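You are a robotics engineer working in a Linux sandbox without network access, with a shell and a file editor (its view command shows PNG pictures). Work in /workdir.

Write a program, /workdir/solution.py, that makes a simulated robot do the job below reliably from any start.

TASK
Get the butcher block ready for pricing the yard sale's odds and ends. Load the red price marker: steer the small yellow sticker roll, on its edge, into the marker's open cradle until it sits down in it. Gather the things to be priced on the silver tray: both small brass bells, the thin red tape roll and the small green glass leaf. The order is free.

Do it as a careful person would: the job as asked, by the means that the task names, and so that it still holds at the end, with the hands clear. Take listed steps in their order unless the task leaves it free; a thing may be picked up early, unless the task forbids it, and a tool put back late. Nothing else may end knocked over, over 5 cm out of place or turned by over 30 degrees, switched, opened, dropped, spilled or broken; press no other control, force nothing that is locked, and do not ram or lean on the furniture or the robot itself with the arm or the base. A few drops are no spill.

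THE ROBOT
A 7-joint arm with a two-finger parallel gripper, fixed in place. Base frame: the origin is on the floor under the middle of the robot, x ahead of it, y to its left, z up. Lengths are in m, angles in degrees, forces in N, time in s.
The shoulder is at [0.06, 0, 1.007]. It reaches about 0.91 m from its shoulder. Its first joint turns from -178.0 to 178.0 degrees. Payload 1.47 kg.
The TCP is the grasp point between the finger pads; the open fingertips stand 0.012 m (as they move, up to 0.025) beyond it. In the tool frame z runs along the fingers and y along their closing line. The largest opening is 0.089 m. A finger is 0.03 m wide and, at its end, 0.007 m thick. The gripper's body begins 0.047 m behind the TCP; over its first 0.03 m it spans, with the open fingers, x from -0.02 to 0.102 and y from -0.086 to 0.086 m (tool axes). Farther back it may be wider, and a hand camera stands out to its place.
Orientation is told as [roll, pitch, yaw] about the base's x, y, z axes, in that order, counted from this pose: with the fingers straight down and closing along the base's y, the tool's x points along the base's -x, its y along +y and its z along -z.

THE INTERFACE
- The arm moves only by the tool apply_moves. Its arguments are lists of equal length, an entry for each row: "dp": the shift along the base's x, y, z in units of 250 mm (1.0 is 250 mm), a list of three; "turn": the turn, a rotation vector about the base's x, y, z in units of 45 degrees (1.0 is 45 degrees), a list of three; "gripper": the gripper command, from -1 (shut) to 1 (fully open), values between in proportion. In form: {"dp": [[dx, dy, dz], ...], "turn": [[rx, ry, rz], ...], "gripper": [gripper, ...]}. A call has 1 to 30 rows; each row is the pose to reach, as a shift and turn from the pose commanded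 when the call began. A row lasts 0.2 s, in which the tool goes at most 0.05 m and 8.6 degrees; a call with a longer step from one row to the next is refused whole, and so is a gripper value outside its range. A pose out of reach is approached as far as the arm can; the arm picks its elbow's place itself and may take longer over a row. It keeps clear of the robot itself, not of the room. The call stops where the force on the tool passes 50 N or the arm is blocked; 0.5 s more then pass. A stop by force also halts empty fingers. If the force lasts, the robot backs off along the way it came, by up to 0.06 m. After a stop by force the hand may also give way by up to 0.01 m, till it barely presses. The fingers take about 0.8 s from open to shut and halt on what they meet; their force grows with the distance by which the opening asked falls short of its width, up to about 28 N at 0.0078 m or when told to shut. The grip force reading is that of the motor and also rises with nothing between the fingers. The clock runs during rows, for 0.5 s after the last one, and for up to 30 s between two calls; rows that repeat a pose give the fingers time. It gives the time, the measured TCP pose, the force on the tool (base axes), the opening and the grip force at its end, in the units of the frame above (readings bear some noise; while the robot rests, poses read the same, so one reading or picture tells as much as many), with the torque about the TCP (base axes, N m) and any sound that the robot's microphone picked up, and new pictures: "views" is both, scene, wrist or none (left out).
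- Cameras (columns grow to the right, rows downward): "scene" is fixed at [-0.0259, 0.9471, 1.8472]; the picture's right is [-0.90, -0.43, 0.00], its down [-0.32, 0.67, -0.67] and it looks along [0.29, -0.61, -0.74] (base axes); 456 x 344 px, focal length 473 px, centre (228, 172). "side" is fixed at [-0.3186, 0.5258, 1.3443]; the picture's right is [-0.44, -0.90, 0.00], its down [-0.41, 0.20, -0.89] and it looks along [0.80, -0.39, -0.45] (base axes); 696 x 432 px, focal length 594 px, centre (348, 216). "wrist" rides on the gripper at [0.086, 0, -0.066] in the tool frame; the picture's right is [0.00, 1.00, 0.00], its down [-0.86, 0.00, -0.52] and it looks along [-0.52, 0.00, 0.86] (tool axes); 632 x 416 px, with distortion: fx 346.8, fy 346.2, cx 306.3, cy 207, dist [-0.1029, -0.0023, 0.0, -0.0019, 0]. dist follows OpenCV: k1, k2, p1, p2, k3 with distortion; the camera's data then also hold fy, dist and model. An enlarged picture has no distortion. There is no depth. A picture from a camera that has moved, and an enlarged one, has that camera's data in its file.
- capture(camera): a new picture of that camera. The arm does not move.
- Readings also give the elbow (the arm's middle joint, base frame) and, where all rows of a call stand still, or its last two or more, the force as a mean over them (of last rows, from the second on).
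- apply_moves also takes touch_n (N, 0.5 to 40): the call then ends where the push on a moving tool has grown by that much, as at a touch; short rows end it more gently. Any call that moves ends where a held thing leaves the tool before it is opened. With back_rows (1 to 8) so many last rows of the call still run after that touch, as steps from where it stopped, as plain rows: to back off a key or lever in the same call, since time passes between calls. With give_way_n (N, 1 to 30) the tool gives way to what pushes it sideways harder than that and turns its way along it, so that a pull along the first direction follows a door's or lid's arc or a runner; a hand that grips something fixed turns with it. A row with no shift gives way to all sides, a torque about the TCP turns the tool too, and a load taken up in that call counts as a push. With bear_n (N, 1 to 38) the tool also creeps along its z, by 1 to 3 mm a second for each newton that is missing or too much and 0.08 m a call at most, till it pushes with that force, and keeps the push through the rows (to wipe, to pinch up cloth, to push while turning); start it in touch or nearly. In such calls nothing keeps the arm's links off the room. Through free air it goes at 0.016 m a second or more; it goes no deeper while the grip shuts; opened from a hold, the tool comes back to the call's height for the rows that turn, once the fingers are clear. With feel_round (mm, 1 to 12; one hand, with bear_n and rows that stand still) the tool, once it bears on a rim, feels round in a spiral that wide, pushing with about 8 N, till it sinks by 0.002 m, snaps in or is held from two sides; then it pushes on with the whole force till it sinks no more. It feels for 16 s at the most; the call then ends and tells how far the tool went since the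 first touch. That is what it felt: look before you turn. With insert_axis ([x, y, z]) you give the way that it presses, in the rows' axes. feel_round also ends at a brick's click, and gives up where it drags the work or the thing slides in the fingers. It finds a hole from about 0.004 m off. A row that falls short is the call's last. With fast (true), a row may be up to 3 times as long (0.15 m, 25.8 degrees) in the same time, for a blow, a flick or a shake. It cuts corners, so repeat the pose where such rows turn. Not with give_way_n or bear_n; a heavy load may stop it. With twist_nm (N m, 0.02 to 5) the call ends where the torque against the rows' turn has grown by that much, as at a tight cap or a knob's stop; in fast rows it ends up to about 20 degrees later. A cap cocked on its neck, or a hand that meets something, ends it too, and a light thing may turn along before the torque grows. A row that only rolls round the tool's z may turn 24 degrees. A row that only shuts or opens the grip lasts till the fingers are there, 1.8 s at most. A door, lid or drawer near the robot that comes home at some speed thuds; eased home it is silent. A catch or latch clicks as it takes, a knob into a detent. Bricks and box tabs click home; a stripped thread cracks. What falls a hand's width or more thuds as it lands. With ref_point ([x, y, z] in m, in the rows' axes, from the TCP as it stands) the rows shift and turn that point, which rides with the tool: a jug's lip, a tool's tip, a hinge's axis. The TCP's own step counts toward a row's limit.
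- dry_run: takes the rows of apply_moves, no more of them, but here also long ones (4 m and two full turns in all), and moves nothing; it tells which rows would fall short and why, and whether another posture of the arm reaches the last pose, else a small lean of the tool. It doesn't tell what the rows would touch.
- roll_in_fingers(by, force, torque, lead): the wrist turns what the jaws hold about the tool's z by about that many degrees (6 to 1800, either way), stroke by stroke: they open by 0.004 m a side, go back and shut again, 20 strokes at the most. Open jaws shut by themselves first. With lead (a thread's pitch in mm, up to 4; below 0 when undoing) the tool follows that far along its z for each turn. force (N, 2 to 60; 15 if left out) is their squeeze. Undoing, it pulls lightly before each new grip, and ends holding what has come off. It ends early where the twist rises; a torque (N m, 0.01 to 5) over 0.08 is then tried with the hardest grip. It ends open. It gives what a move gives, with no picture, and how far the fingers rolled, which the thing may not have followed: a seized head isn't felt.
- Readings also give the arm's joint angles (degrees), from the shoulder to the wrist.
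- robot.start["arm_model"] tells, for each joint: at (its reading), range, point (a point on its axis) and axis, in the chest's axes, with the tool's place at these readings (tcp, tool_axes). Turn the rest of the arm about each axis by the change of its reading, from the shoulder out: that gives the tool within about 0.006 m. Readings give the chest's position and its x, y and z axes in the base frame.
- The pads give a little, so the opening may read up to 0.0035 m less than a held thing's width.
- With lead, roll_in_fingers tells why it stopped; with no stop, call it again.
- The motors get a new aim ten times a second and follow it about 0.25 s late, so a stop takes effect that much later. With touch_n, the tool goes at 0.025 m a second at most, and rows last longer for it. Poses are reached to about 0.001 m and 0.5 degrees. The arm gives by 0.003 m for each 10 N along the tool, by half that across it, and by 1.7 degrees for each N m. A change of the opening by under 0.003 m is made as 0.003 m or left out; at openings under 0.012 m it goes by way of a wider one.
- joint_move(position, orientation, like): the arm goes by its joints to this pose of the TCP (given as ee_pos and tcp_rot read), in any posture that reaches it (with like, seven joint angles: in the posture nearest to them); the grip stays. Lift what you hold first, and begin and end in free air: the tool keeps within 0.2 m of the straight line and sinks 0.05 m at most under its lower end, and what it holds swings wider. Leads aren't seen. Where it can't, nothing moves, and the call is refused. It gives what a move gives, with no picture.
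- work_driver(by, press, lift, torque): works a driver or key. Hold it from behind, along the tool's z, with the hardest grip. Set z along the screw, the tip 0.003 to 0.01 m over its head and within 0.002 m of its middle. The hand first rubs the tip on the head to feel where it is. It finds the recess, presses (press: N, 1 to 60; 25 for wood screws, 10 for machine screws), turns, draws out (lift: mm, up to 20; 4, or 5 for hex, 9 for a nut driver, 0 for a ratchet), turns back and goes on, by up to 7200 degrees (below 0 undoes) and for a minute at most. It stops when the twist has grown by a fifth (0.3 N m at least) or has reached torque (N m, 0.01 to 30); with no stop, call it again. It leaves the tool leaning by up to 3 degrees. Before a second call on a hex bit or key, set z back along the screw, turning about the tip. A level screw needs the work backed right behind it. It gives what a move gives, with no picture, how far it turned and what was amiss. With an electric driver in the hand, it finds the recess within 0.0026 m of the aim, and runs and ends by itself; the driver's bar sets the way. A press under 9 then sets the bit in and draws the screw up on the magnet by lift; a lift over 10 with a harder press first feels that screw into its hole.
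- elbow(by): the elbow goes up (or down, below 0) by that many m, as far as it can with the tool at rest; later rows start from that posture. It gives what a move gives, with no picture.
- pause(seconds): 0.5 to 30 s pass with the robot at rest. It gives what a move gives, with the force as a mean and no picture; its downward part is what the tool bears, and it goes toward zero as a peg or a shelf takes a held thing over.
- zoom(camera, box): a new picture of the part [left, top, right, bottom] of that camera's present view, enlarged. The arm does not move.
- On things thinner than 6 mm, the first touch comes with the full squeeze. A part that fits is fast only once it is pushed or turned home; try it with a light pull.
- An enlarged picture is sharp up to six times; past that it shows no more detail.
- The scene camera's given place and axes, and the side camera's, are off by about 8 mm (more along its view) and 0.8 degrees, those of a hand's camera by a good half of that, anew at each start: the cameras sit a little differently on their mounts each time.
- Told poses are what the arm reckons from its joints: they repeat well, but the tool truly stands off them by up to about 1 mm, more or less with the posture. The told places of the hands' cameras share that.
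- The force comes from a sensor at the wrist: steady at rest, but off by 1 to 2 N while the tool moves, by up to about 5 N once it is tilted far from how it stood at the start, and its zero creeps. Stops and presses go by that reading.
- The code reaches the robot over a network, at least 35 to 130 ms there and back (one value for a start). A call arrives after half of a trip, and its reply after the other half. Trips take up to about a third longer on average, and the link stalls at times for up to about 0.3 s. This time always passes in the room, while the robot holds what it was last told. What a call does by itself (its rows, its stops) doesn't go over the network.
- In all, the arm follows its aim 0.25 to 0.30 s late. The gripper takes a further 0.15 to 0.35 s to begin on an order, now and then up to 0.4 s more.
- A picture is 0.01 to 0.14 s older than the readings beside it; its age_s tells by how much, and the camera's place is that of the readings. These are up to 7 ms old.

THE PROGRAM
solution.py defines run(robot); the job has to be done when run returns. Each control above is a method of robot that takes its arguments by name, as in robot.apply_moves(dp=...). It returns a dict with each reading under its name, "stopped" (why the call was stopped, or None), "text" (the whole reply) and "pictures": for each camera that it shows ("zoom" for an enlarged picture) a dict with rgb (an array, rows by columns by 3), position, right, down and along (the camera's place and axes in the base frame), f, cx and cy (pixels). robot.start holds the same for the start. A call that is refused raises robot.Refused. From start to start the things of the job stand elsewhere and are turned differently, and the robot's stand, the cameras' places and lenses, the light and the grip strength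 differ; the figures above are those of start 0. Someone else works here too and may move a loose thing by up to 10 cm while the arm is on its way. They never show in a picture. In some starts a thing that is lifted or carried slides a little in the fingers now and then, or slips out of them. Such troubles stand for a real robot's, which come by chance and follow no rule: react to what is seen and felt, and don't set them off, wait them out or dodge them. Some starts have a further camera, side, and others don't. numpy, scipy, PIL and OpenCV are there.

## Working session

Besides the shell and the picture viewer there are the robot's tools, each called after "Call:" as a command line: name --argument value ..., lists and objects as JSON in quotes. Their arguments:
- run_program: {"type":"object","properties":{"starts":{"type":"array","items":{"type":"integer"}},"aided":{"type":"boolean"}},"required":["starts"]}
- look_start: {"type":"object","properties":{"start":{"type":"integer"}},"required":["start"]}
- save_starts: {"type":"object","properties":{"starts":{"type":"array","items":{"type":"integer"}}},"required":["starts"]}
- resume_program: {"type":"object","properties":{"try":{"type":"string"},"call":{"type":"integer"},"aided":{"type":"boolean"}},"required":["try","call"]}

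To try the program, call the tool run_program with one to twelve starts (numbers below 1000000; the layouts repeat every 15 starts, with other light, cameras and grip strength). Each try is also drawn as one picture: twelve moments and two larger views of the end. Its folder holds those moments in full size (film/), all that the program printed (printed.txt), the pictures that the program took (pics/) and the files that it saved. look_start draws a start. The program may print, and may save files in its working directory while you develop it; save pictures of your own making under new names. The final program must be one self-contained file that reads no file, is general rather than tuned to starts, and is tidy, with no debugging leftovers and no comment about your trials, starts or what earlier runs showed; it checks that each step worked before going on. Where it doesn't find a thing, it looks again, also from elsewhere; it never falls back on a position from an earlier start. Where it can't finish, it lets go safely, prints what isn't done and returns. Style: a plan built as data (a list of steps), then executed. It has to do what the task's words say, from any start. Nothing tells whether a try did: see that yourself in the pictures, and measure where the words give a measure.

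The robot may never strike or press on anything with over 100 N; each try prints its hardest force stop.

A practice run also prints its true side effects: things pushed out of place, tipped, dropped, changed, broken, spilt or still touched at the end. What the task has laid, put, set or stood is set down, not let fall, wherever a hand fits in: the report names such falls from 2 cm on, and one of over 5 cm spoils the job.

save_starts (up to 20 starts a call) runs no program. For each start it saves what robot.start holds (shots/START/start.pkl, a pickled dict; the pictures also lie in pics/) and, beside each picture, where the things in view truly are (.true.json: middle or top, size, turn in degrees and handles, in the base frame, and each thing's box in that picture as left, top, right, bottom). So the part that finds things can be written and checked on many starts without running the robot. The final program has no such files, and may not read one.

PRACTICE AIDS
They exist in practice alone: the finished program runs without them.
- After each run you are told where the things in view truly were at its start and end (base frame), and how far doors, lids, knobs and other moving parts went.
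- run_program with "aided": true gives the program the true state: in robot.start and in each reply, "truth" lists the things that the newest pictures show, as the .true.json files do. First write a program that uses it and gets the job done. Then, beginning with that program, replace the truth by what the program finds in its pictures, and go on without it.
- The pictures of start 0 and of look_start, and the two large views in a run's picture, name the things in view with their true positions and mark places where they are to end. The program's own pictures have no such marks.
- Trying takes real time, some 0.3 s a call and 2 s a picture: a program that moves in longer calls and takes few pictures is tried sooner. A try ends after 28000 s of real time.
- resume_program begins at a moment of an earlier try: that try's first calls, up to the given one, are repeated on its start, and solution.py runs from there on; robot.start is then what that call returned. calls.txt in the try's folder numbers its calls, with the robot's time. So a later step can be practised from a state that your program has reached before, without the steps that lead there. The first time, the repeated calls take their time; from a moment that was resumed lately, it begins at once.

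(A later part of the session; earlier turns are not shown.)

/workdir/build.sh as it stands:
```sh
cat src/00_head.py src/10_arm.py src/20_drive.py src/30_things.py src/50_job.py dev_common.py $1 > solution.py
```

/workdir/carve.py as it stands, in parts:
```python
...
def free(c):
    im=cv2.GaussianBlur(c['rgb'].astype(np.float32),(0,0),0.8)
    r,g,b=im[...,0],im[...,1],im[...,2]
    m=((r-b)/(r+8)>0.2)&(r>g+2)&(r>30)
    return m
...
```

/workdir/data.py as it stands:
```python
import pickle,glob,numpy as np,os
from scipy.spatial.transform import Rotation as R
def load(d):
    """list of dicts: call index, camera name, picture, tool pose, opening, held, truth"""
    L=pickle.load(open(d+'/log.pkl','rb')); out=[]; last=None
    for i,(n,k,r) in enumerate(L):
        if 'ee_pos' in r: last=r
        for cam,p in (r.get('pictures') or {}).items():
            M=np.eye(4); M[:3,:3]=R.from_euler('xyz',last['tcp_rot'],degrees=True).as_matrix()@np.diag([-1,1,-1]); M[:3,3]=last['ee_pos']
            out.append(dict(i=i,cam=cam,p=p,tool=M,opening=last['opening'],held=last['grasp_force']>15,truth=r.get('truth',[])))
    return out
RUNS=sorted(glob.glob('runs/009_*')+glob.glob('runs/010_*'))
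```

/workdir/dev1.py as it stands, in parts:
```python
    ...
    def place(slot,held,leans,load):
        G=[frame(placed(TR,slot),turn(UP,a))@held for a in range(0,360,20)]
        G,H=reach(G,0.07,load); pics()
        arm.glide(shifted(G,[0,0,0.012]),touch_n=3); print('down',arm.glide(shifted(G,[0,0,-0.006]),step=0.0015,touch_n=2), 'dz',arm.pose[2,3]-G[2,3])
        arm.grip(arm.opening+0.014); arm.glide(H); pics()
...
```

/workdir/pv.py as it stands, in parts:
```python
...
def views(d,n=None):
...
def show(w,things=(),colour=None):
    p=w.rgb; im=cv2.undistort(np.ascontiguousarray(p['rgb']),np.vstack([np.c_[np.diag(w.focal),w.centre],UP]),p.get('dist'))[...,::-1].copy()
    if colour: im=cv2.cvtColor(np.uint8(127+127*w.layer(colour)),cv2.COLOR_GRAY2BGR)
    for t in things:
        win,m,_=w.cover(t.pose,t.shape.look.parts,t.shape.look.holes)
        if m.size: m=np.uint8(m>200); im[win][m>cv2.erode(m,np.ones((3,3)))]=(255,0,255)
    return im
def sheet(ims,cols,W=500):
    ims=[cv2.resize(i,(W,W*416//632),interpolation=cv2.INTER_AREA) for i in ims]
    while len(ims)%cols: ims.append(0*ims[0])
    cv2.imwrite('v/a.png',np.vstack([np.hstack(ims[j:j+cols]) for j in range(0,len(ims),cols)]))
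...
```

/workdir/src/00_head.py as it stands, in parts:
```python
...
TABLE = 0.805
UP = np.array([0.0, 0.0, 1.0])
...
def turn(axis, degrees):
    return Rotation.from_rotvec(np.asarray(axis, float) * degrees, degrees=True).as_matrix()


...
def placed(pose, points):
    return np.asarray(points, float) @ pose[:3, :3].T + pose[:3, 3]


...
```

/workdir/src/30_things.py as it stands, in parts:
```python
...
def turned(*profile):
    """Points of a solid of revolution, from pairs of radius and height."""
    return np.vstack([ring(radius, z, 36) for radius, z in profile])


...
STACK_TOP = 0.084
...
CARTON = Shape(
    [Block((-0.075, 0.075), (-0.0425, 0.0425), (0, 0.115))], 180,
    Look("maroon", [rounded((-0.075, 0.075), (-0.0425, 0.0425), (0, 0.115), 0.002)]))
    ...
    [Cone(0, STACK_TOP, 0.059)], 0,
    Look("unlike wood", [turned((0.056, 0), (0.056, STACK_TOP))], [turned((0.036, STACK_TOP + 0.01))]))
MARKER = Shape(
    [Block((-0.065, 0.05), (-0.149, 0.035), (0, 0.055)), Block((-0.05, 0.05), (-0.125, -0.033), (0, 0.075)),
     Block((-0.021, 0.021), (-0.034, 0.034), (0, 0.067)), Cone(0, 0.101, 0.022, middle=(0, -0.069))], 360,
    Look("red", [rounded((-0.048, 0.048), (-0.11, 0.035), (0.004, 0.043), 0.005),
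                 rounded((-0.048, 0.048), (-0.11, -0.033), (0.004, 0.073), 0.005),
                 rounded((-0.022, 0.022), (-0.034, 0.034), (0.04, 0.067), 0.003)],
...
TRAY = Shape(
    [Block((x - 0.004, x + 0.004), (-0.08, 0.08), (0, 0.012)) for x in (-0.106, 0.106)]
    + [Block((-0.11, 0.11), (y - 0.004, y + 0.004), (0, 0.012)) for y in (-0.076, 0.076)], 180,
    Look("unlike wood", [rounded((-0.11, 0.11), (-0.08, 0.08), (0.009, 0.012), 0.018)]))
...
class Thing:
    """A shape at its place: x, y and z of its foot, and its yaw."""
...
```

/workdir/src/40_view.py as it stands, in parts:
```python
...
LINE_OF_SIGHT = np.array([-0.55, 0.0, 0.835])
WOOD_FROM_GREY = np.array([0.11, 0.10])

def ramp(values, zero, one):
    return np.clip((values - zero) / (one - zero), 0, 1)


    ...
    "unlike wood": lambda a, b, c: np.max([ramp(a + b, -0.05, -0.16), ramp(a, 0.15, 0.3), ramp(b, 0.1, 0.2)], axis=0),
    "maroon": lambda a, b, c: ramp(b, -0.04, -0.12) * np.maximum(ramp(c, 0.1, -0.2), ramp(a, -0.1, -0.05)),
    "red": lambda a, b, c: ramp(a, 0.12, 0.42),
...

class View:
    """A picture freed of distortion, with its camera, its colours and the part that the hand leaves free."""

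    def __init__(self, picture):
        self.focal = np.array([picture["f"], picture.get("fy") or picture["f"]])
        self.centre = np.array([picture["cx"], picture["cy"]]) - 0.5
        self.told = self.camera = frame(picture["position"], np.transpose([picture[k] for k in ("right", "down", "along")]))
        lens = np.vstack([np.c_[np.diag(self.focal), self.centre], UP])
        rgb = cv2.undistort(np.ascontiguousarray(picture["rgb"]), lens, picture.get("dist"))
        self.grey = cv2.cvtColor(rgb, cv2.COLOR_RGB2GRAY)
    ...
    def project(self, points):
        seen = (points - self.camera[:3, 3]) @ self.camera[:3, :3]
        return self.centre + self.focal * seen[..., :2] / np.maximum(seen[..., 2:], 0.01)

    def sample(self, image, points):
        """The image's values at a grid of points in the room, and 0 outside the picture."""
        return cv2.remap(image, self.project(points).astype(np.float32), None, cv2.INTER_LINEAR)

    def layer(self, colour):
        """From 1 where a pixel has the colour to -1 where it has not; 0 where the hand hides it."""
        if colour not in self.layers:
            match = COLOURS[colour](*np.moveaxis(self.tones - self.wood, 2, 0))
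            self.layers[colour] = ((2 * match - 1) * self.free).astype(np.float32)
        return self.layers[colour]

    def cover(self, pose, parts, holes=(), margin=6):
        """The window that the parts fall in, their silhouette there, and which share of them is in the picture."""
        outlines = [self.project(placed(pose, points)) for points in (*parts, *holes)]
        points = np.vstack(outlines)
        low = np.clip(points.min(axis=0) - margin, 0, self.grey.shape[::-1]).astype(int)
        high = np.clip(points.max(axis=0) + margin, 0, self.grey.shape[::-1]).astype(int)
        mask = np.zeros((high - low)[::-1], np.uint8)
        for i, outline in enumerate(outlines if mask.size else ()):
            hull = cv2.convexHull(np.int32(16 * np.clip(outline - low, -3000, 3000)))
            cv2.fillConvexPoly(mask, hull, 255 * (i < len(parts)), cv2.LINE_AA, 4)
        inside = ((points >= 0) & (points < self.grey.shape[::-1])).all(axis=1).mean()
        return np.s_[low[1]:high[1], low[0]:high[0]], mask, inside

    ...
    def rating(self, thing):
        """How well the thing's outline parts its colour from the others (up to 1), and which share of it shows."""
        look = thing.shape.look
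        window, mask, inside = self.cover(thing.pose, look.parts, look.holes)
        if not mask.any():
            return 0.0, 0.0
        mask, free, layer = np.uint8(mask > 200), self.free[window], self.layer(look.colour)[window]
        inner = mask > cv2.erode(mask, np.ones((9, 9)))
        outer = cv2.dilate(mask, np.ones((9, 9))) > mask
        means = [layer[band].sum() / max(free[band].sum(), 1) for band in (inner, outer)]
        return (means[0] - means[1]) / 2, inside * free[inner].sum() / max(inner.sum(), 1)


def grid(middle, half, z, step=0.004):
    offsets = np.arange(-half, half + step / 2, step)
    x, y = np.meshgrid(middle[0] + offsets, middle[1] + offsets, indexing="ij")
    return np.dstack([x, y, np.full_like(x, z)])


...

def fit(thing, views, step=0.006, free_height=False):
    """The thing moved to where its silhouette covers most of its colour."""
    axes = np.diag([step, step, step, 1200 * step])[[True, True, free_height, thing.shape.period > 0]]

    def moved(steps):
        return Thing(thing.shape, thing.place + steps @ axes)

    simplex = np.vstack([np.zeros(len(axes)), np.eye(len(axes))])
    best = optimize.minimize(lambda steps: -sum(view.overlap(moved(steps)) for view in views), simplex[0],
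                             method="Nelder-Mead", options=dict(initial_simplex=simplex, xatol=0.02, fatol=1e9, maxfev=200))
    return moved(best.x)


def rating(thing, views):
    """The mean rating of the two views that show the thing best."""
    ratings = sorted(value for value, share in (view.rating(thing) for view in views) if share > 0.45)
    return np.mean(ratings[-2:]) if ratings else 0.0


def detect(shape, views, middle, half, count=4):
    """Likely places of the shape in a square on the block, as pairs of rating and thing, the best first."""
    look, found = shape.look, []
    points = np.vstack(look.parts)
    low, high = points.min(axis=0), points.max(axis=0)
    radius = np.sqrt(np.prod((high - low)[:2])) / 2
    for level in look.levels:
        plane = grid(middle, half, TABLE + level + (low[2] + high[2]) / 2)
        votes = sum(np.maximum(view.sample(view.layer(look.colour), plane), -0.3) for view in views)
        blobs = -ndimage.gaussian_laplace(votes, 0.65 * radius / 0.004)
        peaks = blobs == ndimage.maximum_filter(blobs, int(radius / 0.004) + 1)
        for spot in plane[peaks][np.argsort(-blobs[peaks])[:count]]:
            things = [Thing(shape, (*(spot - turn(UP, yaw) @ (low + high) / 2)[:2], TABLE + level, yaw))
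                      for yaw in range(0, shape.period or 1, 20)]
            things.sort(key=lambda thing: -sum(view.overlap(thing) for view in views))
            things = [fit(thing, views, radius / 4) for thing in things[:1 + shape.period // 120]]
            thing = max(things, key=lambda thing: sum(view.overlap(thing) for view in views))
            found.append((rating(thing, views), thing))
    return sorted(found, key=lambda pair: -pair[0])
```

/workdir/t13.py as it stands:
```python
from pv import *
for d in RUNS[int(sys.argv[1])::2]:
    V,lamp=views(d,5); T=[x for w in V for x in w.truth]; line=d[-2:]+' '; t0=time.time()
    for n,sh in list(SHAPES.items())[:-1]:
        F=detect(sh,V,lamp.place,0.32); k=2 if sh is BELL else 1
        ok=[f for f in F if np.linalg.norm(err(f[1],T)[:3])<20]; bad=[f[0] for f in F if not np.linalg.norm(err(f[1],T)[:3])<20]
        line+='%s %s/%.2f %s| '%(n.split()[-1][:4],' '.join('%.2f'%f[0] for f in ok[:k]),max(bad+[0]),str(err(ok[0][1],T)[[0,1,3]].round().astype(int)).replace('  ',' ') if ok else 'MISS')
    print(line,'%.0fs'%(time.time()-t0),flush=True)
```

View /workdir/v/a.png

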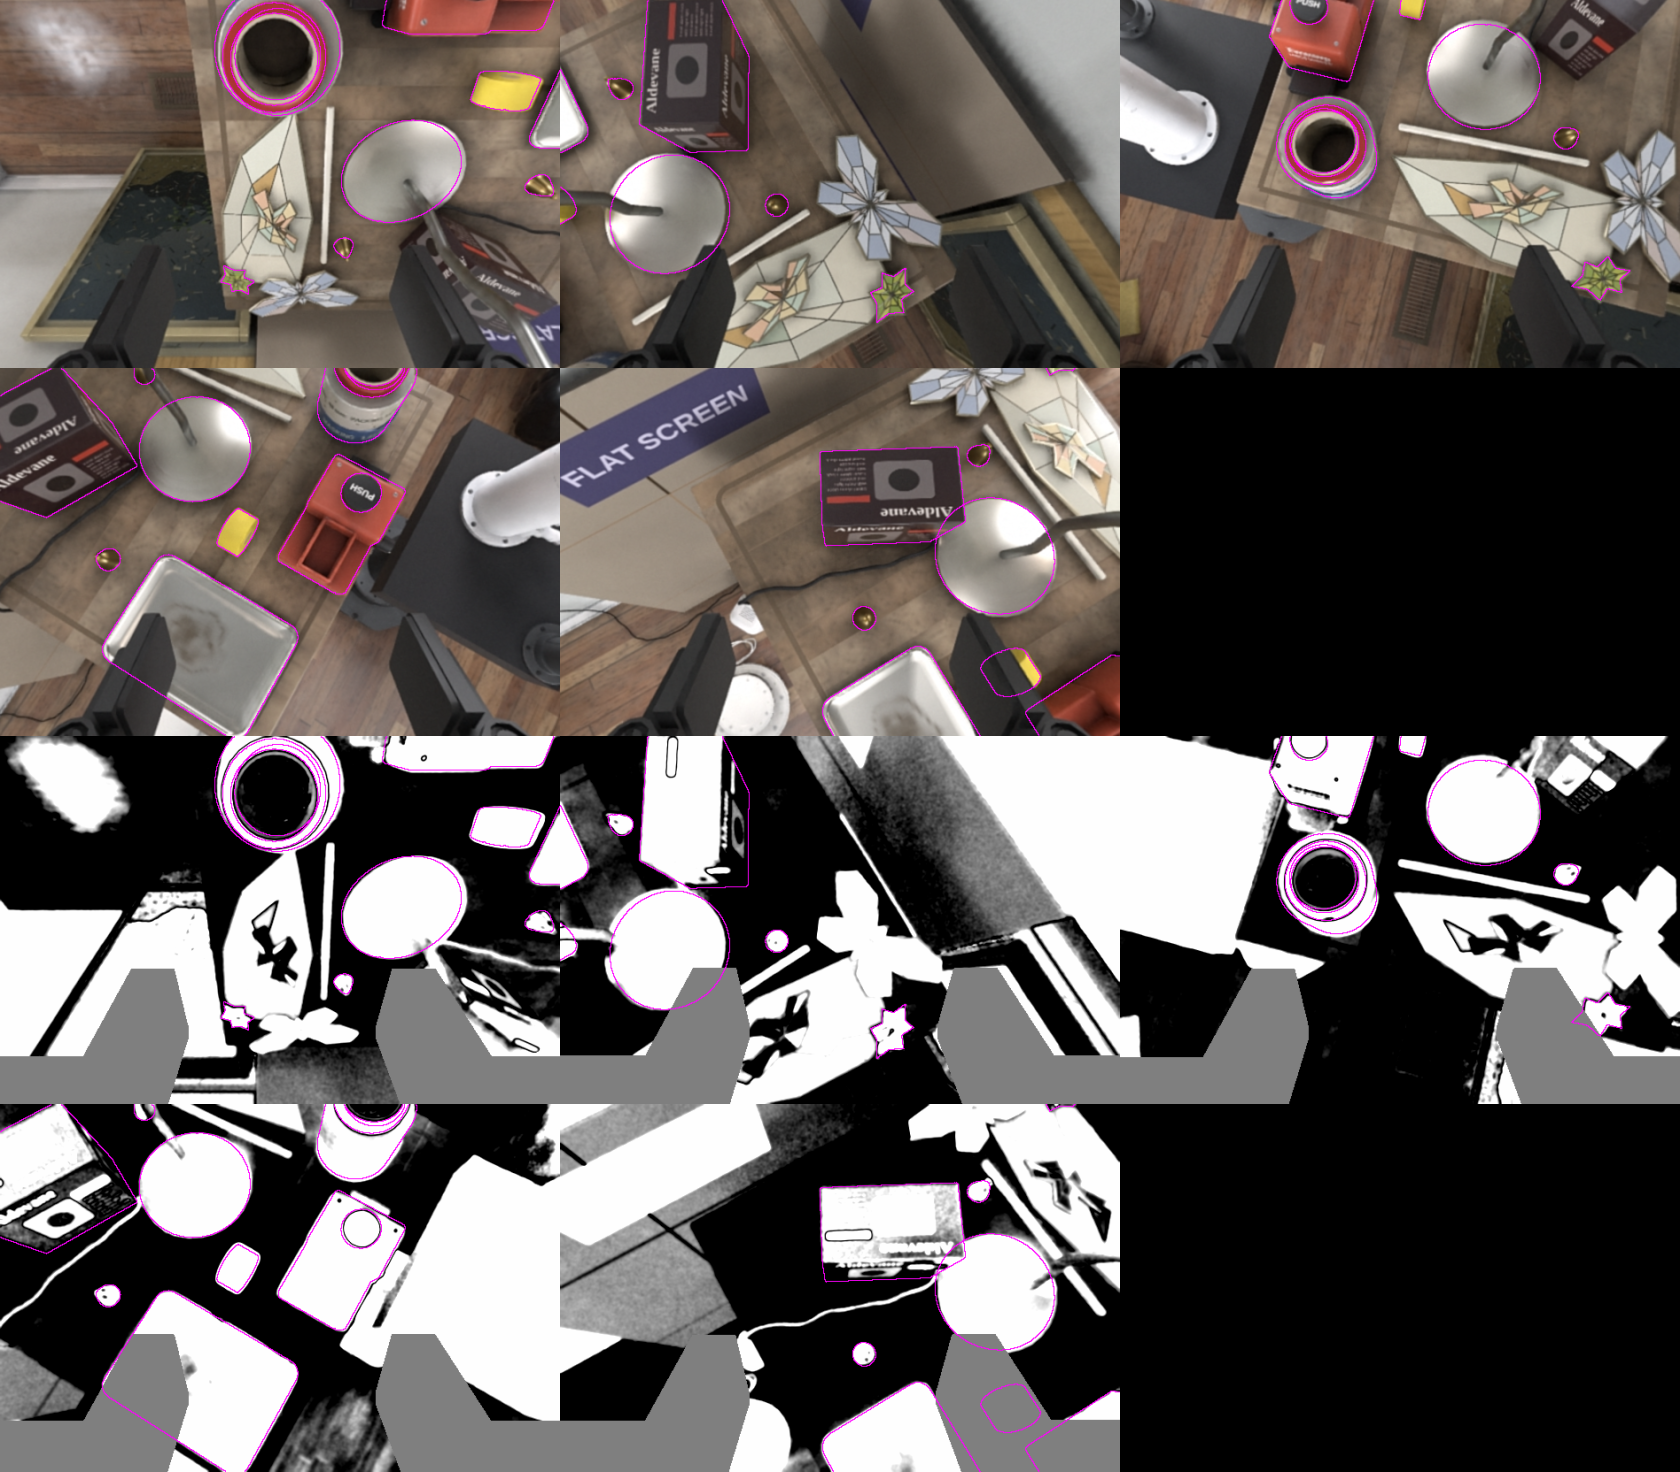

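```bash
cd /workdir && python3 - <<'E'
s=open('src/40_view.py').read()
s=s.replace('''class View:
''','''def silhouette(parts, holes, size):
    """A mask that is filled within the hull of each part's points, and empty within the holes'."""
    mask = np.zeros(size, np.uint8)
    for i, points in enumerate([*parts, *holes] if mask.size else ()):
        hull = cv2.convexHull(np.int32(16 * np.clip(points, -3000, 3000)))
        cv2.fillConvexPoly(mask, hull, 255 * (i < len(parts)), cv2.LINE_AA, 4)
    return mask


def bands(mask, width):
    """The strips just inside and just outside of a mask's outline."""
    mask, brush = np.uint8(mask > 200), cv2.getStructuringElement(cv2.MORPH_ELLIPSE, (2 * width + 1,) * 2)
    return mask > cv2.erode(mask, brush), cv2.dilate(mask, brush) > mask


class View:
''')
a=s.index('        outlines = [self.project'); b=s.index('        inside = ((points')
s=s[:a]+'''        parts, holes = ([self.project(placed(pose, points)) for points in group] for group in (parts, holes))
        points = np.vstack(parts + holes)
        low = np.clip(points.min(axis=0) - margin, 0, self.grey.shape[::-1]).astype(int)
        high = np.clip(points.max(axis=0) + margin, 0, self.grey.shape[::-1]).astype(int)
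        mask = silhouette([part - low for part in parts], [hole - low for hole in holes], (high - low)[::-1])
'''+s[b:]
a=s.index('        mask, free, layer = np.uint8'); b=s.index('        means = [')
s=s[:a]+'''        (inner, outer), free, layer = bands(mask, 4), self.free[window], self.layer(look.colour)[window]
'''+s[b:]
s=s.replace('''def grid(middle, half, z, step=0.004):
    offsets = np.arange(-half, half + step / 2, step)
    x, y = np.meshgrid(middle[0] + offsets, middle[1] + offsets, indexing="ij")''','''def grid(middle, half, z):
    offsets = np.arange(-half, half + CELL / 2, CELL)
    x, y = np.meshgrid(middle[0] + offsets, middle[1] + offsets)''')
s=s.replace('WOOD_FROM_GREY =','CELL = 0.003\nWOOD_FROM_GREY =')
s=s[:s.index('def detect(')]+'''def stencil(look, yaw):
    """Weights on a grid that add up what lies just inside the outline from above, less what lies just outside."""
    half = int(np.linalg.norm(np.vstack(look.parts)[:, :2], axis=1).max() / CELL) + 5
    parts, holes = ([half + (points @ turn(UP, -yaw))[:, :2] / CELL for points in group] for group in (look.parts, look.holes))
    inner, outer = bands(silhouette(parts, holes, (2 * half + 1,) * 2), 3)
    return np.float32(inner / inner.sum() - outer / outer.sum())


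def detect(shape, views, middle, half, count=3):
    """Likely places of the shape in a square on the block, as pairs of rating and thing, the best first."""
    look, found = shape.look, []
    yaws = range(0, shape.period or 1, 10)
    for level in look.levels:
        plane = grid(middle, half + 0.12, TABLE + level + np.vstack(look.parts)[:, 2].mean())
        votes = sum(view.sample(view.layer(look.colour), plane) for view in views)
        votes /= 0.5 + sum(view.sample(view.free, plane) for view in views)
        scores = np.array([cv2.filter2D(votes, -1, stencil(look, yaw)) for yaw in yaws])
        best = np.where(np.abs(plane[..., :2] - middle[:2]).max(axis=2) < half, scores.max(axis=0), -2)
        peaks = np.argwhere(best == ndimage.maximum_filter(best, 11))
        for row, column in sorted(peaks, key=lambda peak: -best[tuple(peak)])[:count]:
            thing = fit(Thing(shape, (*plane[row, column, :2], TABLE + level, yaws[scores[:, row, column].argmax()])), views)
            found.append((rating(thing, views), thing))
    return sorted(found, key=lambda pair: -pair[0])
'''
s=s.replace('def fit(thing, views, step=0.006,','def fit(thing, views, step=0.004,')
open('src/40_view.py','w').write(s)
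s=open('src/30_things.py').read()
s=s.replace(''', [turned((0.036, STACK_TOP + 0.01))]))''','))')
open('src/30_things.py','w').write(s)
E
cat > two.sh <<'E'
OMP_NUM_THREADS=1 python3 "$1" 0 "${@:2}" > /tmp/a0.txt 2>&1 & OMP_NUM_THREADS=1 python3 "$1" 1 "${@:2}" > /tmp/a1.txt 2>&1; wait; cat /tmp/a0.txt /tmp/a1.txt
E
bash two.sh t13.py
```

```text
17 lamp 0.67/0.13 [-2 4 0]| cart 0.34/0.00 [4 0 0]| stac 0.52/0.17 [2 3 0]| mark 0.62/0.33 [0 1 0]| tray 0.72/0.23 [0 1 0]| roll 0.77/0.19 [0 1 0]| roll 0.81/0.09 [1 1 0]| leaf 0.74/0.00 [2 1 0]| bell 0.81 0.69/0.33 [1 1 0]|  6s
24 lamp 0.69/0.18 [0 2 0]| cart 0.34/0.00 [ 3 -1 1]| stac 0.73/0.19 [2 4 0]| mark 0.60/0.27 [2 1 0]| tray 0.67/0.25 [2 1 0]| roll 0.78/0.34 [2 1 1]| roll 0.85/0.14 [2 1 0]| leaf 0.75/0.00 [ 2 -1 0]| bell 0.72 0.72/0.22 [2 2 0]|  5s
30 lamp 0.59/0.14 [-1 2 0]| cart 0.48/0.00 [-2 -1 0]| stac 0.54/0.15 [2 3 0]| mark 0.62/0.31 [0 1 0]| tray 0.54/0.22 [0 2 0]| roll 0.75/0.17 [0 1 0]| roll 0.85/0.18 [0 0 0]| leaf 0.68/0.00 [ 2 -1 0]| bell 0.72 0.66/0.32 [ 0 -1 0]|  5s
34 lamp 0.53/0.21 [-3 3 0]| cart 0.35/0.14 [0 1 1]| stac /0.13 MISS| mark 0.40/0.20 [0 4 1]| tray 0.78/0.38 [1 0 0]| roll 0.76/0.34 [0 0 3]| roll 0.85/0.23 [0 0 0]| leaf 0.71/0.13 [ 0 -1 0]| bell 0.74 0.66/0.26 [0 0 0]|  5s
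36 lamp 0.55/0.12 [0 1 0]| cart 0.39/0.42 [0 0 2]| stac 0.51/0.26 [-2 -3 0]| mark 0.00/0.00 [ 0 -2 0]| tray 0.73/0.23 [ 1 -1 -1]| roll 0.82/0.15 [ 0 -1 0]| roll 0.00/0.06 [-1 0 0]| leaf 0.81/0.19 [ 0 -1 0]| bell 0.76 0.65/0.21 [-1 0 0]|  5s
38 lamp 0.58/0.15 [-3 2 0]| cart 0.48/0.05 [ 0 -1 -2]| stac 0.60/0.16 [1 3 0]| mark 0.55/0.31 [0 0 0]| tray 0.74/0.23 [ 1 -1 0]| roll 0.69/0.10 [ 0 -1 -2]| roll 0.87/0.13 [0 0 0]| leaf 0.77/0.00 [-1 -1 0]| bell 0.74 0.59/0.26 [ 0 -2 0]|  5s
41 lamp 0.62/0.16 [-2 1 0]| cart 0.43/0.00 [ 1 -1 1]| stac 0.62/0.12 [1 3 0]| mark 0.61/0.30 [ 1 1 -1]| tray 0.62/0.21 [0 0 0]| roll 0.81/0.23 [0 0 0]| roll 0.87/0.21 [0 0 0]| leaf 0.76/0.00 [ 1 -1 0]| bell 0.75 0.64/0.26 [ 1 -1 0]|  5s
43 lamp 0.66/0.18 [0 2 0]| cart 0.32/0.00 [ 2 -1 1]| stac 0.52/0.15 [2 3 0]| mark 0.63/0.31 [2 1 0]| tray 0.68/0.19 [1 0 0]| roll 0.76/0.17 [2 0 1]| roll 0.84/0.10 [1 0 0]| leaf 0.74/0.00 [ 2 -3 0]| bell 0.76 0.64/0.25 [ 3 -1 0]|  5s
18 lamp 0.54/0.17 [-2 2 0]| cart /0.13 MISS| stac 0.33/0.18 [2 4 0]| mark 0.57/0.31 [0 2 0]| tray 0.59/0.36 [ 0 2 -1]| roll 0.77/0.30 [0 1 3]| roll 0.87/0.10 [0 1 0]| leaf 0.76/0.00 [2 0 0]| bell 0.73 0.71/0.26 [2 1 0]|  6s
29 lamp 0.52/0.21 [-3 2 0]| cart 0.39/0.00 [2 2 1]| stac 0.58/0.19 [0 4 0]| mark 0.59/0.27 [0 1 0]| tray 0.58/0.20 [ 1 -1 0]| roll 0.76/0.21 [0 0 1]| roll 0.85/0.11 [-1 1 0]| leaf 0.75/0.00 [1 2 1]| bell 0.73 0.62/0.22 [-1 0 0]|  5s
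31 lamp 0.56/0.18 [-2 3 0]| cart /0.20 MISS| stac 0.58/0.20 [1 3 0]| mark 0.59/0.34 [1 1 0]| tray 0.71/0.26 [0 1 0]| roll 0.70/0.16 [0 1 0]| roll 0.84/0.16 [0 1 0]| leaf 0.78/0.00 [ 1 -1 0]| bell 0.79 0.75/0.26 [1 0 0]|  5s
35 lamp 0.67/0.22 [-2 1 0]| cart 0.46/0.00 [2 0 0]| stac 0.47/0.13 [0 3 0]| mark 0.59/0.31 [-1 1 0]| tray 0.70/0.23 [-1 0 0]| roll 0.81/0.33 [-1 0 1]| roll 0.85/0.14 [-1 1 0]| leaf 0.77/0.00 [0 0 0]| bell 0.74 0.36/0.25 [ 0 -1 0]|  5s
37 lamp 0.55/0.16 [-3 1 0]| cart 0.35/0.00 [1 0 1]| stac 0.54/0.17 [1 3 0]| mark 0.63/0.31 [-1 0 0]| tray 0.75/0.32 [0 0 0]| roll 0.78/0.18 [0 0 1]| roll 0.85/0.11 [0 0 0]| leaf 0.77/0.00 [ 0 -1 0]| bell 0.73 0.72/0.26 [ 0 -1 0]|  5s
40 lamp 0.63/0.20 [0 1 0]| cart 0.40/0.22 [ 2 -1 0]| stac /0.18 MISS| mark 0.58/0.32 [ 2 0 -1]| tray 0.57/0.23 [2 0 1]| roll 0.81/0.29 [1 0 1]| roll 0.87/0.19 [1 0 0]| leaf 0.75/0.00 [ 2 -2 0]| bell 0.76 0.66/0.21 [ 2 -1 0]|  5s
42 lamp 0.59/0.12 [-4 2 0]| cart /0.14 MISS| stac 0.55/0.16 [0 1 0]| mark 0.55/0.32 [-1 0 0]| tray 0.71/0.19 [0 0 0]| roll 0.71/0.34 [-1 0 -1]| roll 0.86/0.17 [-1 0 0]| leaf 0.80/0.00 [-1 -1 0]| bell 0.79 0.74/0.31 [-1 -1 0]|  5s
51 lamp 0.63/0.17 [2 1 0]| cart 0.42/0.43 [ 2 -1 1]| stac 0.58/0.15 [ 0 -3 0]| mark 0.53/0.16 [ 1 -1 0]| tray 0.71/0.21 [ 1 1 -1]| roll 0.82/0.23 [0 0 0]| roll 0.87/0.11 [0 0 0]| leaf 0.81/0.19 [0 0 0]| bell 0.78 0.34/0.32 [ 0 -1 0]|  4s
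```

```bash
cd /workdir && cat > t15.py <<'E'
from pv import *
# crops of one thing in the first views of some runs: picture and colour layer
name=sys.argv[1]; rows=[]
for k in sys.argv[2:]:
    d=[r for r in RUNS if r.endswith('start'+k)][0]
    V,lamp=views(d,5); t=[t for w in V for n,t in w.truth if n==name][0]; row=[]
    for w in sorted(V,key=lambda w:-w.rating(t)[1])[:3]:
        win,m,_=w.cover(t.pose,t.shape.look.parts,margin=25)
        for c in (None,t.shape.look.colour):
            im=show(w,[t] if c else [],c)[win] if m.size else np.zeros((5,5,3),np.uint8); s=220/max(im.shape[:2]); im=cv2.resize(im,None,fx=s,fy=s); o=np.zeros((222,222,3),np.uint8); o[:im.shape[0],:im.shape[1]]=im
            if c: cv2.putText(o,'%s %.2f %.2f'%(k,*w.rating(t)),(2,215),0,0.5,(0,200,255),2)
            row.append(o)
    rows.append(np.hstack(row))
cv2.imwrite('v/a.png',np.vstack(rows))
E
python3 t15.py carton 18 42 36 43 17
```

```text
(no output)
```

View /workdir/v/a.png

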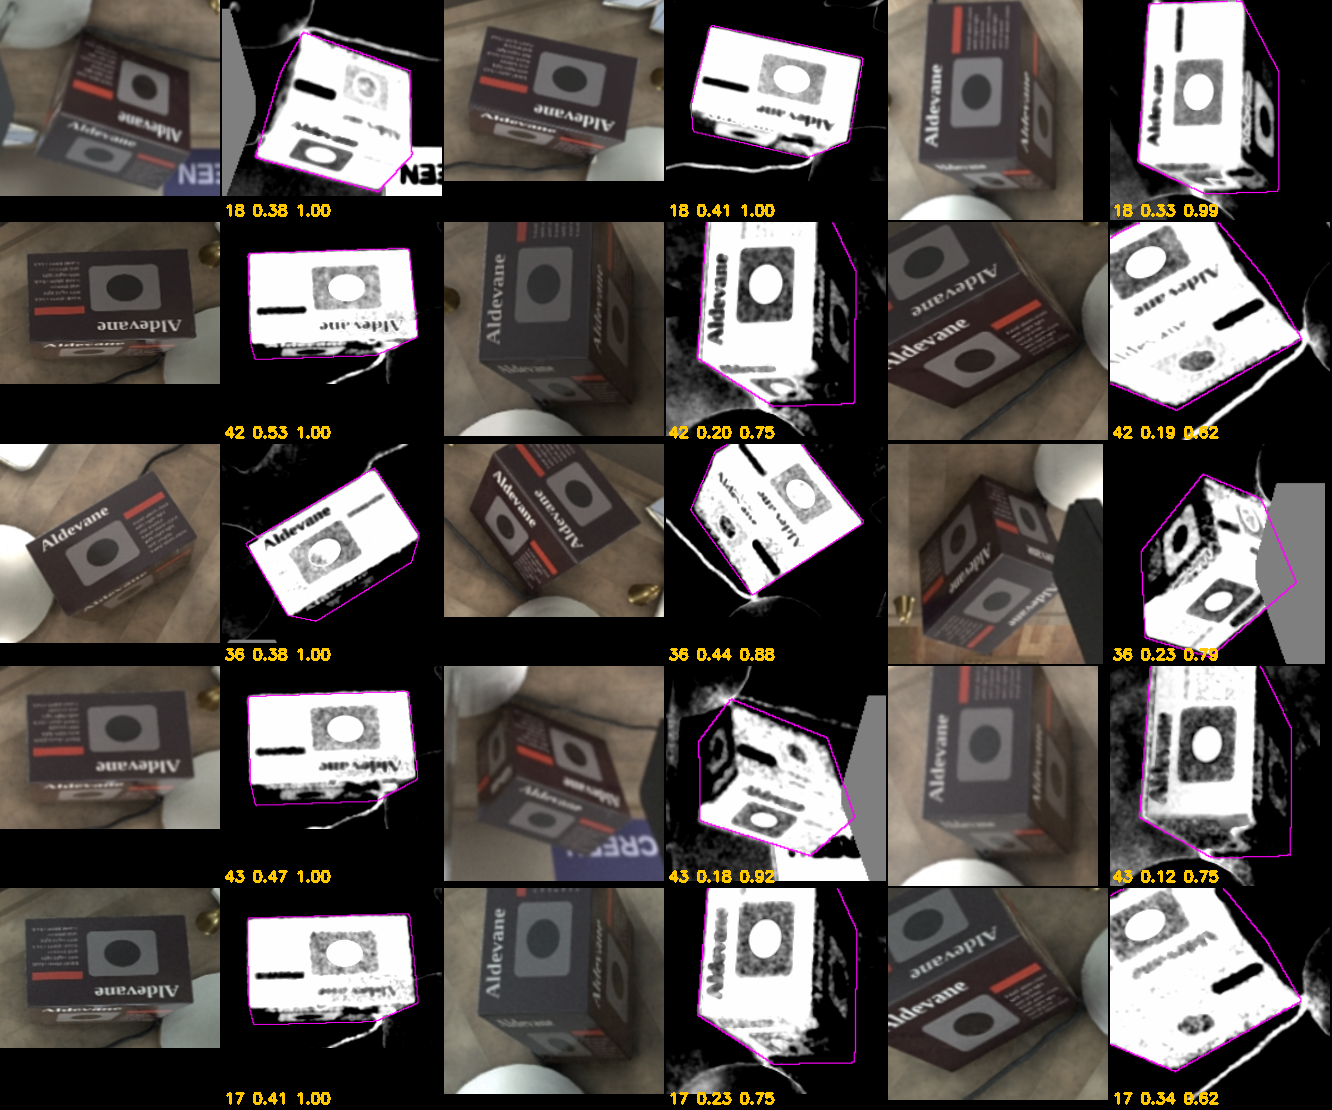

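```bash
cd /workdir && python3 - <<'E'
s=open('src/40_view.py').read()
s=s.replace('''    yaws = range(0, shape.period or 1, 10)
''','''    yaws, points = range(0, shape.period or 1, 10), np.vstack(look.parts)
    widest = points[np.argmax(np.linalg.norm(points[:, :2], axis=1) + 0.01 * points[:, 2]), 2]
''').replace("level + np.vstack(look.parts)[:, 2].mean())","level + widest)")
s=s.replace('''    "maroon": lambda a, b, c: ramp(b, -0.04, -0.12) * np.maximum(ramp(c, 0.1, -0.2), ramp(a, -0.1, -0.05)),''','''    "maroon": lambda a, b, c: ramp(b - 0.3 * np.maximum(a, 0) + 0.1 * c, -0.06, -0.14) * ramp(c, 0.2, -0.1),''')
s=s.replace('''        (inner, outer), free, layer = bands(mask, 4), self.free[window], self.layer(look.colour)[window]
''','''        inner, outer = bands(mask, int(np.clip(np.sqrt(np.count_nonzero(mask)) / 12, 4, 10)))
        free, layer = self.free[window], self.layer(look.colour)[window]
''').replace("look.parts, look.holes)\n        if not mask.any()","look.parts, look.holes, margin=11)\n        if not mask.any()")
open('src/40_view.py','w').write(s)
E
bash two.sh t13.py | cut -d'|' -f2,3,4,5,7; python3 t15.py "tape stack" 34 40 18 35
```

```text
 cart 0.58/0.18 [3 1 1]| stac 0.67/0.26 [2 4 0]| mark 0.82/0.47 [0 1 0]| tray 0.87/0.39 [0 1 0]| roll 0.81/0.11 [1 1 0]
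 cart 0.66/0.00 [ 2 -2 0]| stac 0.85/0.28 [2 4 0]| mark 0.80/0.43 [2 1 0]| tray 0.84/0.31 [2 1 0]| roll 0.84/0.16 [2 1 0]
 cart 0.63/0.00 [-2 -1 0]| stac 0.67/0.29 [2 3 0]| mark 0.82/0.44 [0 1 0]| tray 0.69/0.33 [0 2 0]| roll 0.86/0.11 [0 0 0]
 cart 0.73/0.38 [-1 0 0]| stac 0.57/0.22 [2 1 0]| mark 0.59/0.34 [0 4 1]| tray 0.90/0.39 [1 0 0]| roll 0.87/0.19 [0 0 0]
 cart 0.75/0.24 [-1 0 1]| stac 0.62/0.20 [-1 -3 0]| mark /0.00 MISS| tray 0.84/0.37 [ 1 -1 -1]| roll 0.00/0.07 [-1 0 0]
 cart 0.67/0.35 [ 0 0 -1]| stac 0.70/0.31 [1 3 0]| mark 0.74/0.46 [1 0 0]| tray 0.88/0.36 [ 1 -1 0]| roll 0.88/0.13 [0 0 0]
 cart 0.66/0.23 [ 0 -1 0]| stac 0.78/0.20 [1 3 0]| mark 0.81/0.42 [ 1 1 -1]| tray 0.76/0.36 [0 0 0]| roll 0.87/0.20 [0 0 0]
 cart 0.56/0.51 [ 2 -3 1]| stac 0.67/0.25 [2 3 0]| mark 0.83/0.49 [2 1 0]| tray 0.83/0.40 [1 0 0]| roll 0.84/0.11 [1 0 0]
 cart 0.78/0.00 [2 0 0]| stac 0.39/0.30 [2 4 0]| mark 0.78/0.48 [0 2 0]| tray 0.74/0.51 [ 0 2 -1]| roll 0.87/0.12 [0 1 0]
 cart 0.61/0.12 [1 0 1]| stac 0.69/0.28 [0 4 0]| mark 0.81/0.42 [ 0 1 -1]| tray 0.74/0.35 [ 1 -1 0]| roll 0.86/0.13 [-1 1 0]
 cart 0.71/0.15 [ 1 0 -1]| stac 0.71/0.27 [1 3 0]| mark 0.76/0.49 [1 1 0]| tray 0.87/0.56 [0 1 0]| roll 0.86/0.16 [0 1 0]
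 cart 0.70/0.12 [1 1 0]| stac 0.60/0.21 [0 3 0]| mark 0.78/0.48 [0 1 0]| tray 0.85/0.43 [-1 0 0]| roll 0.85/0.14 [-1 1 0]
 cart 0.58/0.47 [1 0 1]| stac 0.66/0.25 [1 3 0]| mark 0.81/0.47 [0 0 0]| tray 0.86/0.43 [0 0 0]| roll 0.85/0.11 [0 0 0]
 cart 0.63/0.21 [ 1 -1 0]| stac 0.59/0.32 [1 3 0]| mark 0.76/0.47 [ 2 0 -1]| tray 0.73/0.35 [ 1 -1 1]| roll 0.87/0.14 [1 0 0]
 cart 0.62/0.22 [-1 -2 -1]| stac 0.67/0.24 [0 1 0]| mark 0.73/0.47 [-1 0 0]| tray 0.83/0.33 [0 0 0]| roll 0.86/0.16 [-1 0 0]
 cart 0.67/0.37 [ 0 -1 0]| stac 0.66/0.22 [ 0 -3 0]| mark 0.64/0.36 [ 1 -1 0]| tray 0.81/0.31 [ 1 0 -1]| roll 0.87/0.09 [0 0 0]
```

View /workdir/v/a.png

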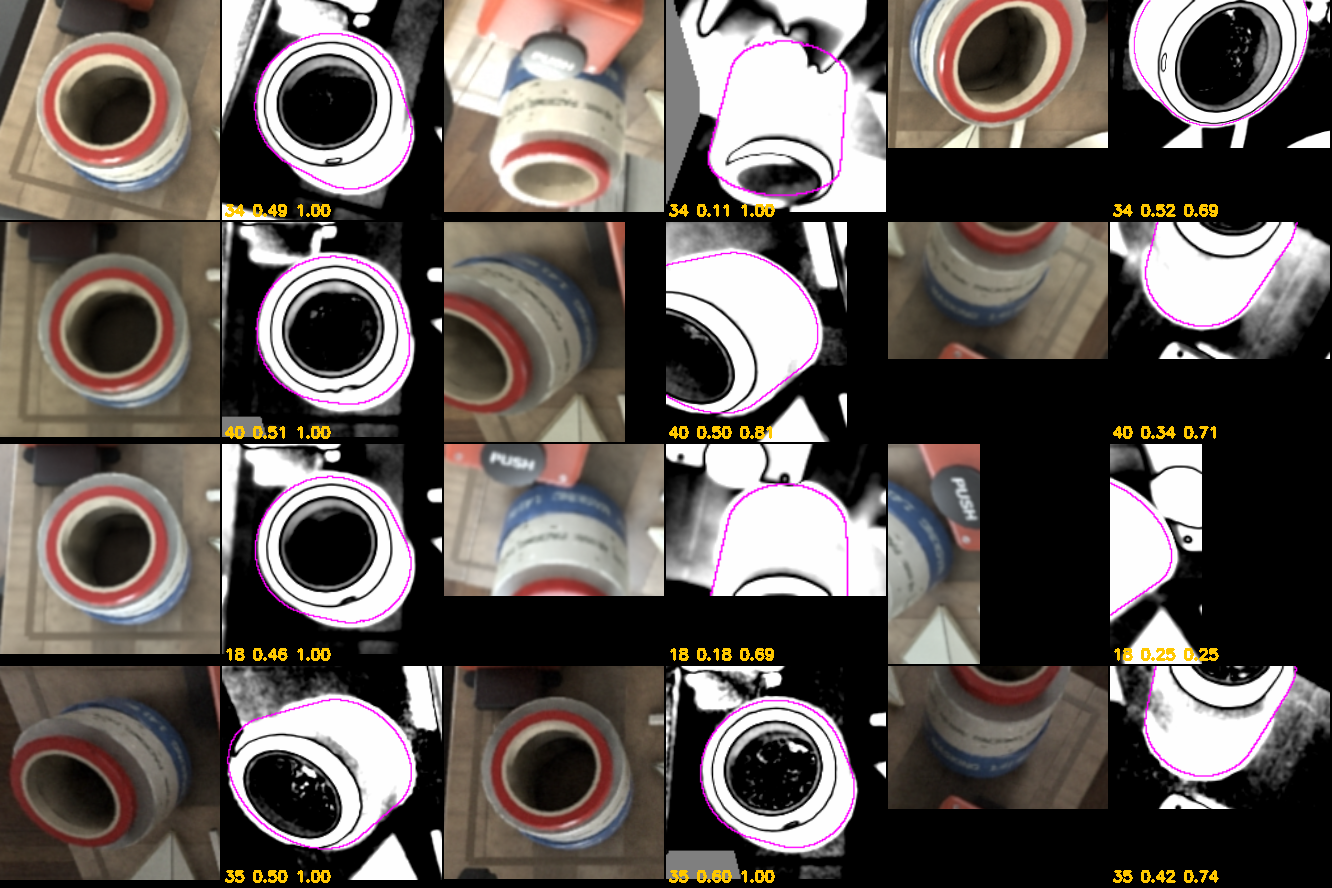

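```bash
cd /workdir && cat > t16.py <<'E'
from pv import *
for d in RUNS[int(sys.argv[1])::2]:
    V,lamp=views(d,5); T=[x for w in V for x in w.truth]; line=d[-2:]+' '
    for sh in (CARTON,TRAY,MARKER):
        F=detect(sh,V,lamp.place,0.32)
        line+=' | '+' '.join('%.2f(%.2f,%.2f)'%(r,*(turn(UP,-[t for n,t in T if n=='price marker'][0].place[3])@(t.place[:3]-lamp.place[:3]))[:2]) for r,t in F[:2])
    print(line)
E
bash two.sh t16.py
cat > t17.py <<'E'
from pv import *
import json
S=[('s%d'%i,pickle.load(open(f'shots/{i}/start.pkl','rb'))) for i in range(15)]
S=[(n,s,[t for c in ('scene','wrist','side') if os.path.exists(f'shots/{n[1:]}/pics/000_{c}.true.json') for t in json.load(open(f'shots/{n[1:]}/pics/000_{c}.true.json'))['things']]) for n,s in S]
for d in RUNS:
    s=pickle.load(open(d+'/log.pkl','rb'))[0][2]; S.append((d[-2:],s,s['truth']))
pickle.dump(S,open('starts.pkl','wb'))
ims=[]
for n,s,T in S[:12]:
    for c in ('scene','wrist'):
        ims.append(s['pictures'][c]['rgb'][...,::-1])
sheet(ims,6,300)
print([(n,list(s['pictures'])) for n,s,T in S if len(s['pictures'])<3])
E
python3 t17.py
```

```text
17  | 0.58(0.13,0.11) 0.18(0.35,0.25) | 0.87(-0.16,0.23) 0.39(-0.18,0.26) | 0.82(-0.24,0.05) 0.47(-0.24,-0.02)
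24  | 0.66(0.13,0.11) 0.65(0.14,0.11) | 0.84(-0.15,0.23) 0.31(-0.17,0.26) | 0.80(-0.23,0.05) 0.80(-0.23,0.05)
30  | 0.63(0.13,0.11) 0.63(0.13,0.11) | 0.69(-0.16,0.23) 0.33(0.13,-0.18) | 0.82(-0.24,0.05) 0.44(-0.24,-0.03)
34  | 0.73(0.13,0.11) 0.38(0.37,0.37) | 0.90(-0.16,0.23) 0.90(-0.16,0.23) | 0.59(-0.24,0.05) 0.34(-0.24,-0.02)
36  | 0.75(0.13,0.11) 0.75(0.13,0.11) | 0.84(-0.16,0.23) 0.37(0.13,-0.18) | 0.00(-0.30,0.03) 0.00(-0.24,-0.03)
38  | 0.67(0.13,0.11) 0.35(0.31,0.25) | 0.88(-0.16,0.23) 0.36(0.13,-0.17) | 0.74(-0.24,0.05) 0.46(-0.24,-0.03)
41  | 0.66(0.13,0.11) 0.65(0.13,0.11) | 0.76(-0.16,0.23) 0.76(-0.16,0.23) | 0.81(-0.24,0.05) 0.42(-0.24,-0.03)
43  | 0.56(0.14,0.11) 0.51(0.39,0.24) | 0.83(-0.16,0.23) 0.82(-0.16,0.23) | 0.83(-0.24,0.05) 0.49(-0.24,-0.03)
18  | 0.78(0.13,0.11) 0.78(0.13,0.11) | 0.74(-0.18,0.26) 0.51(-0.22,0.29) | 0.78(-0.24,0.05) 0.48(-0.24,-0.02)
29  | 0.61(0.13,0.11) 0.12(0.32,0.30) | 0.74(-0.10,0.27) 0.73(-0.10,0.27) | 0.81(-0.24,0.05) 0.42(-0.24,-0.03)
31  | 0.71(0.13,0.11) 0.15(0.35,0.26) | 0.87(-0.16,0.23) 0.56(-0.13,0.26) | 0.76(-0.24,0.05) 0.49(-0.24,-0.02)
35  | 0.70(0.13,0.11) 0.70(0.13,0.11) | 0.85(-0.16,0.23) 0.85(-0.16,0.23) | 0.78(-0.24,0.05) 0.48(-0.24,-0.03)
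37  | 0.58(0.13,0.11) 0.47(0.38,0.24) | 0.86(-0.16,0.23) 0.43(-0.13,0.26) | 0.81(-0.24,0.05) 0.47(-0.24,-0.03)
40  | 0.63(0.13,0.11) 0.21(0.33,0.25) | 0.73(-0.12,0.25) 0.35(0.13,-0.17) | 0.76(-0.24,0.05) 0.47(-0.24,-0.03)
42  | 0.62(0.13,0.11) 0.22(0.10,-0.40) | 0.83(-0.16,0.23) 0.33(0.13,-0.17) | 0.73(-0.24,0.05) 0.47(-0.24,-0.02)
51  | 0.67(0.13,0.11) 0.37(0.07,-0.32) | 0.81(-0.16,0.23) 0.81(-0.16,0.23) | 0.64(-0.24,0.05) 0.36(-0.24,-0.03)
[]
```

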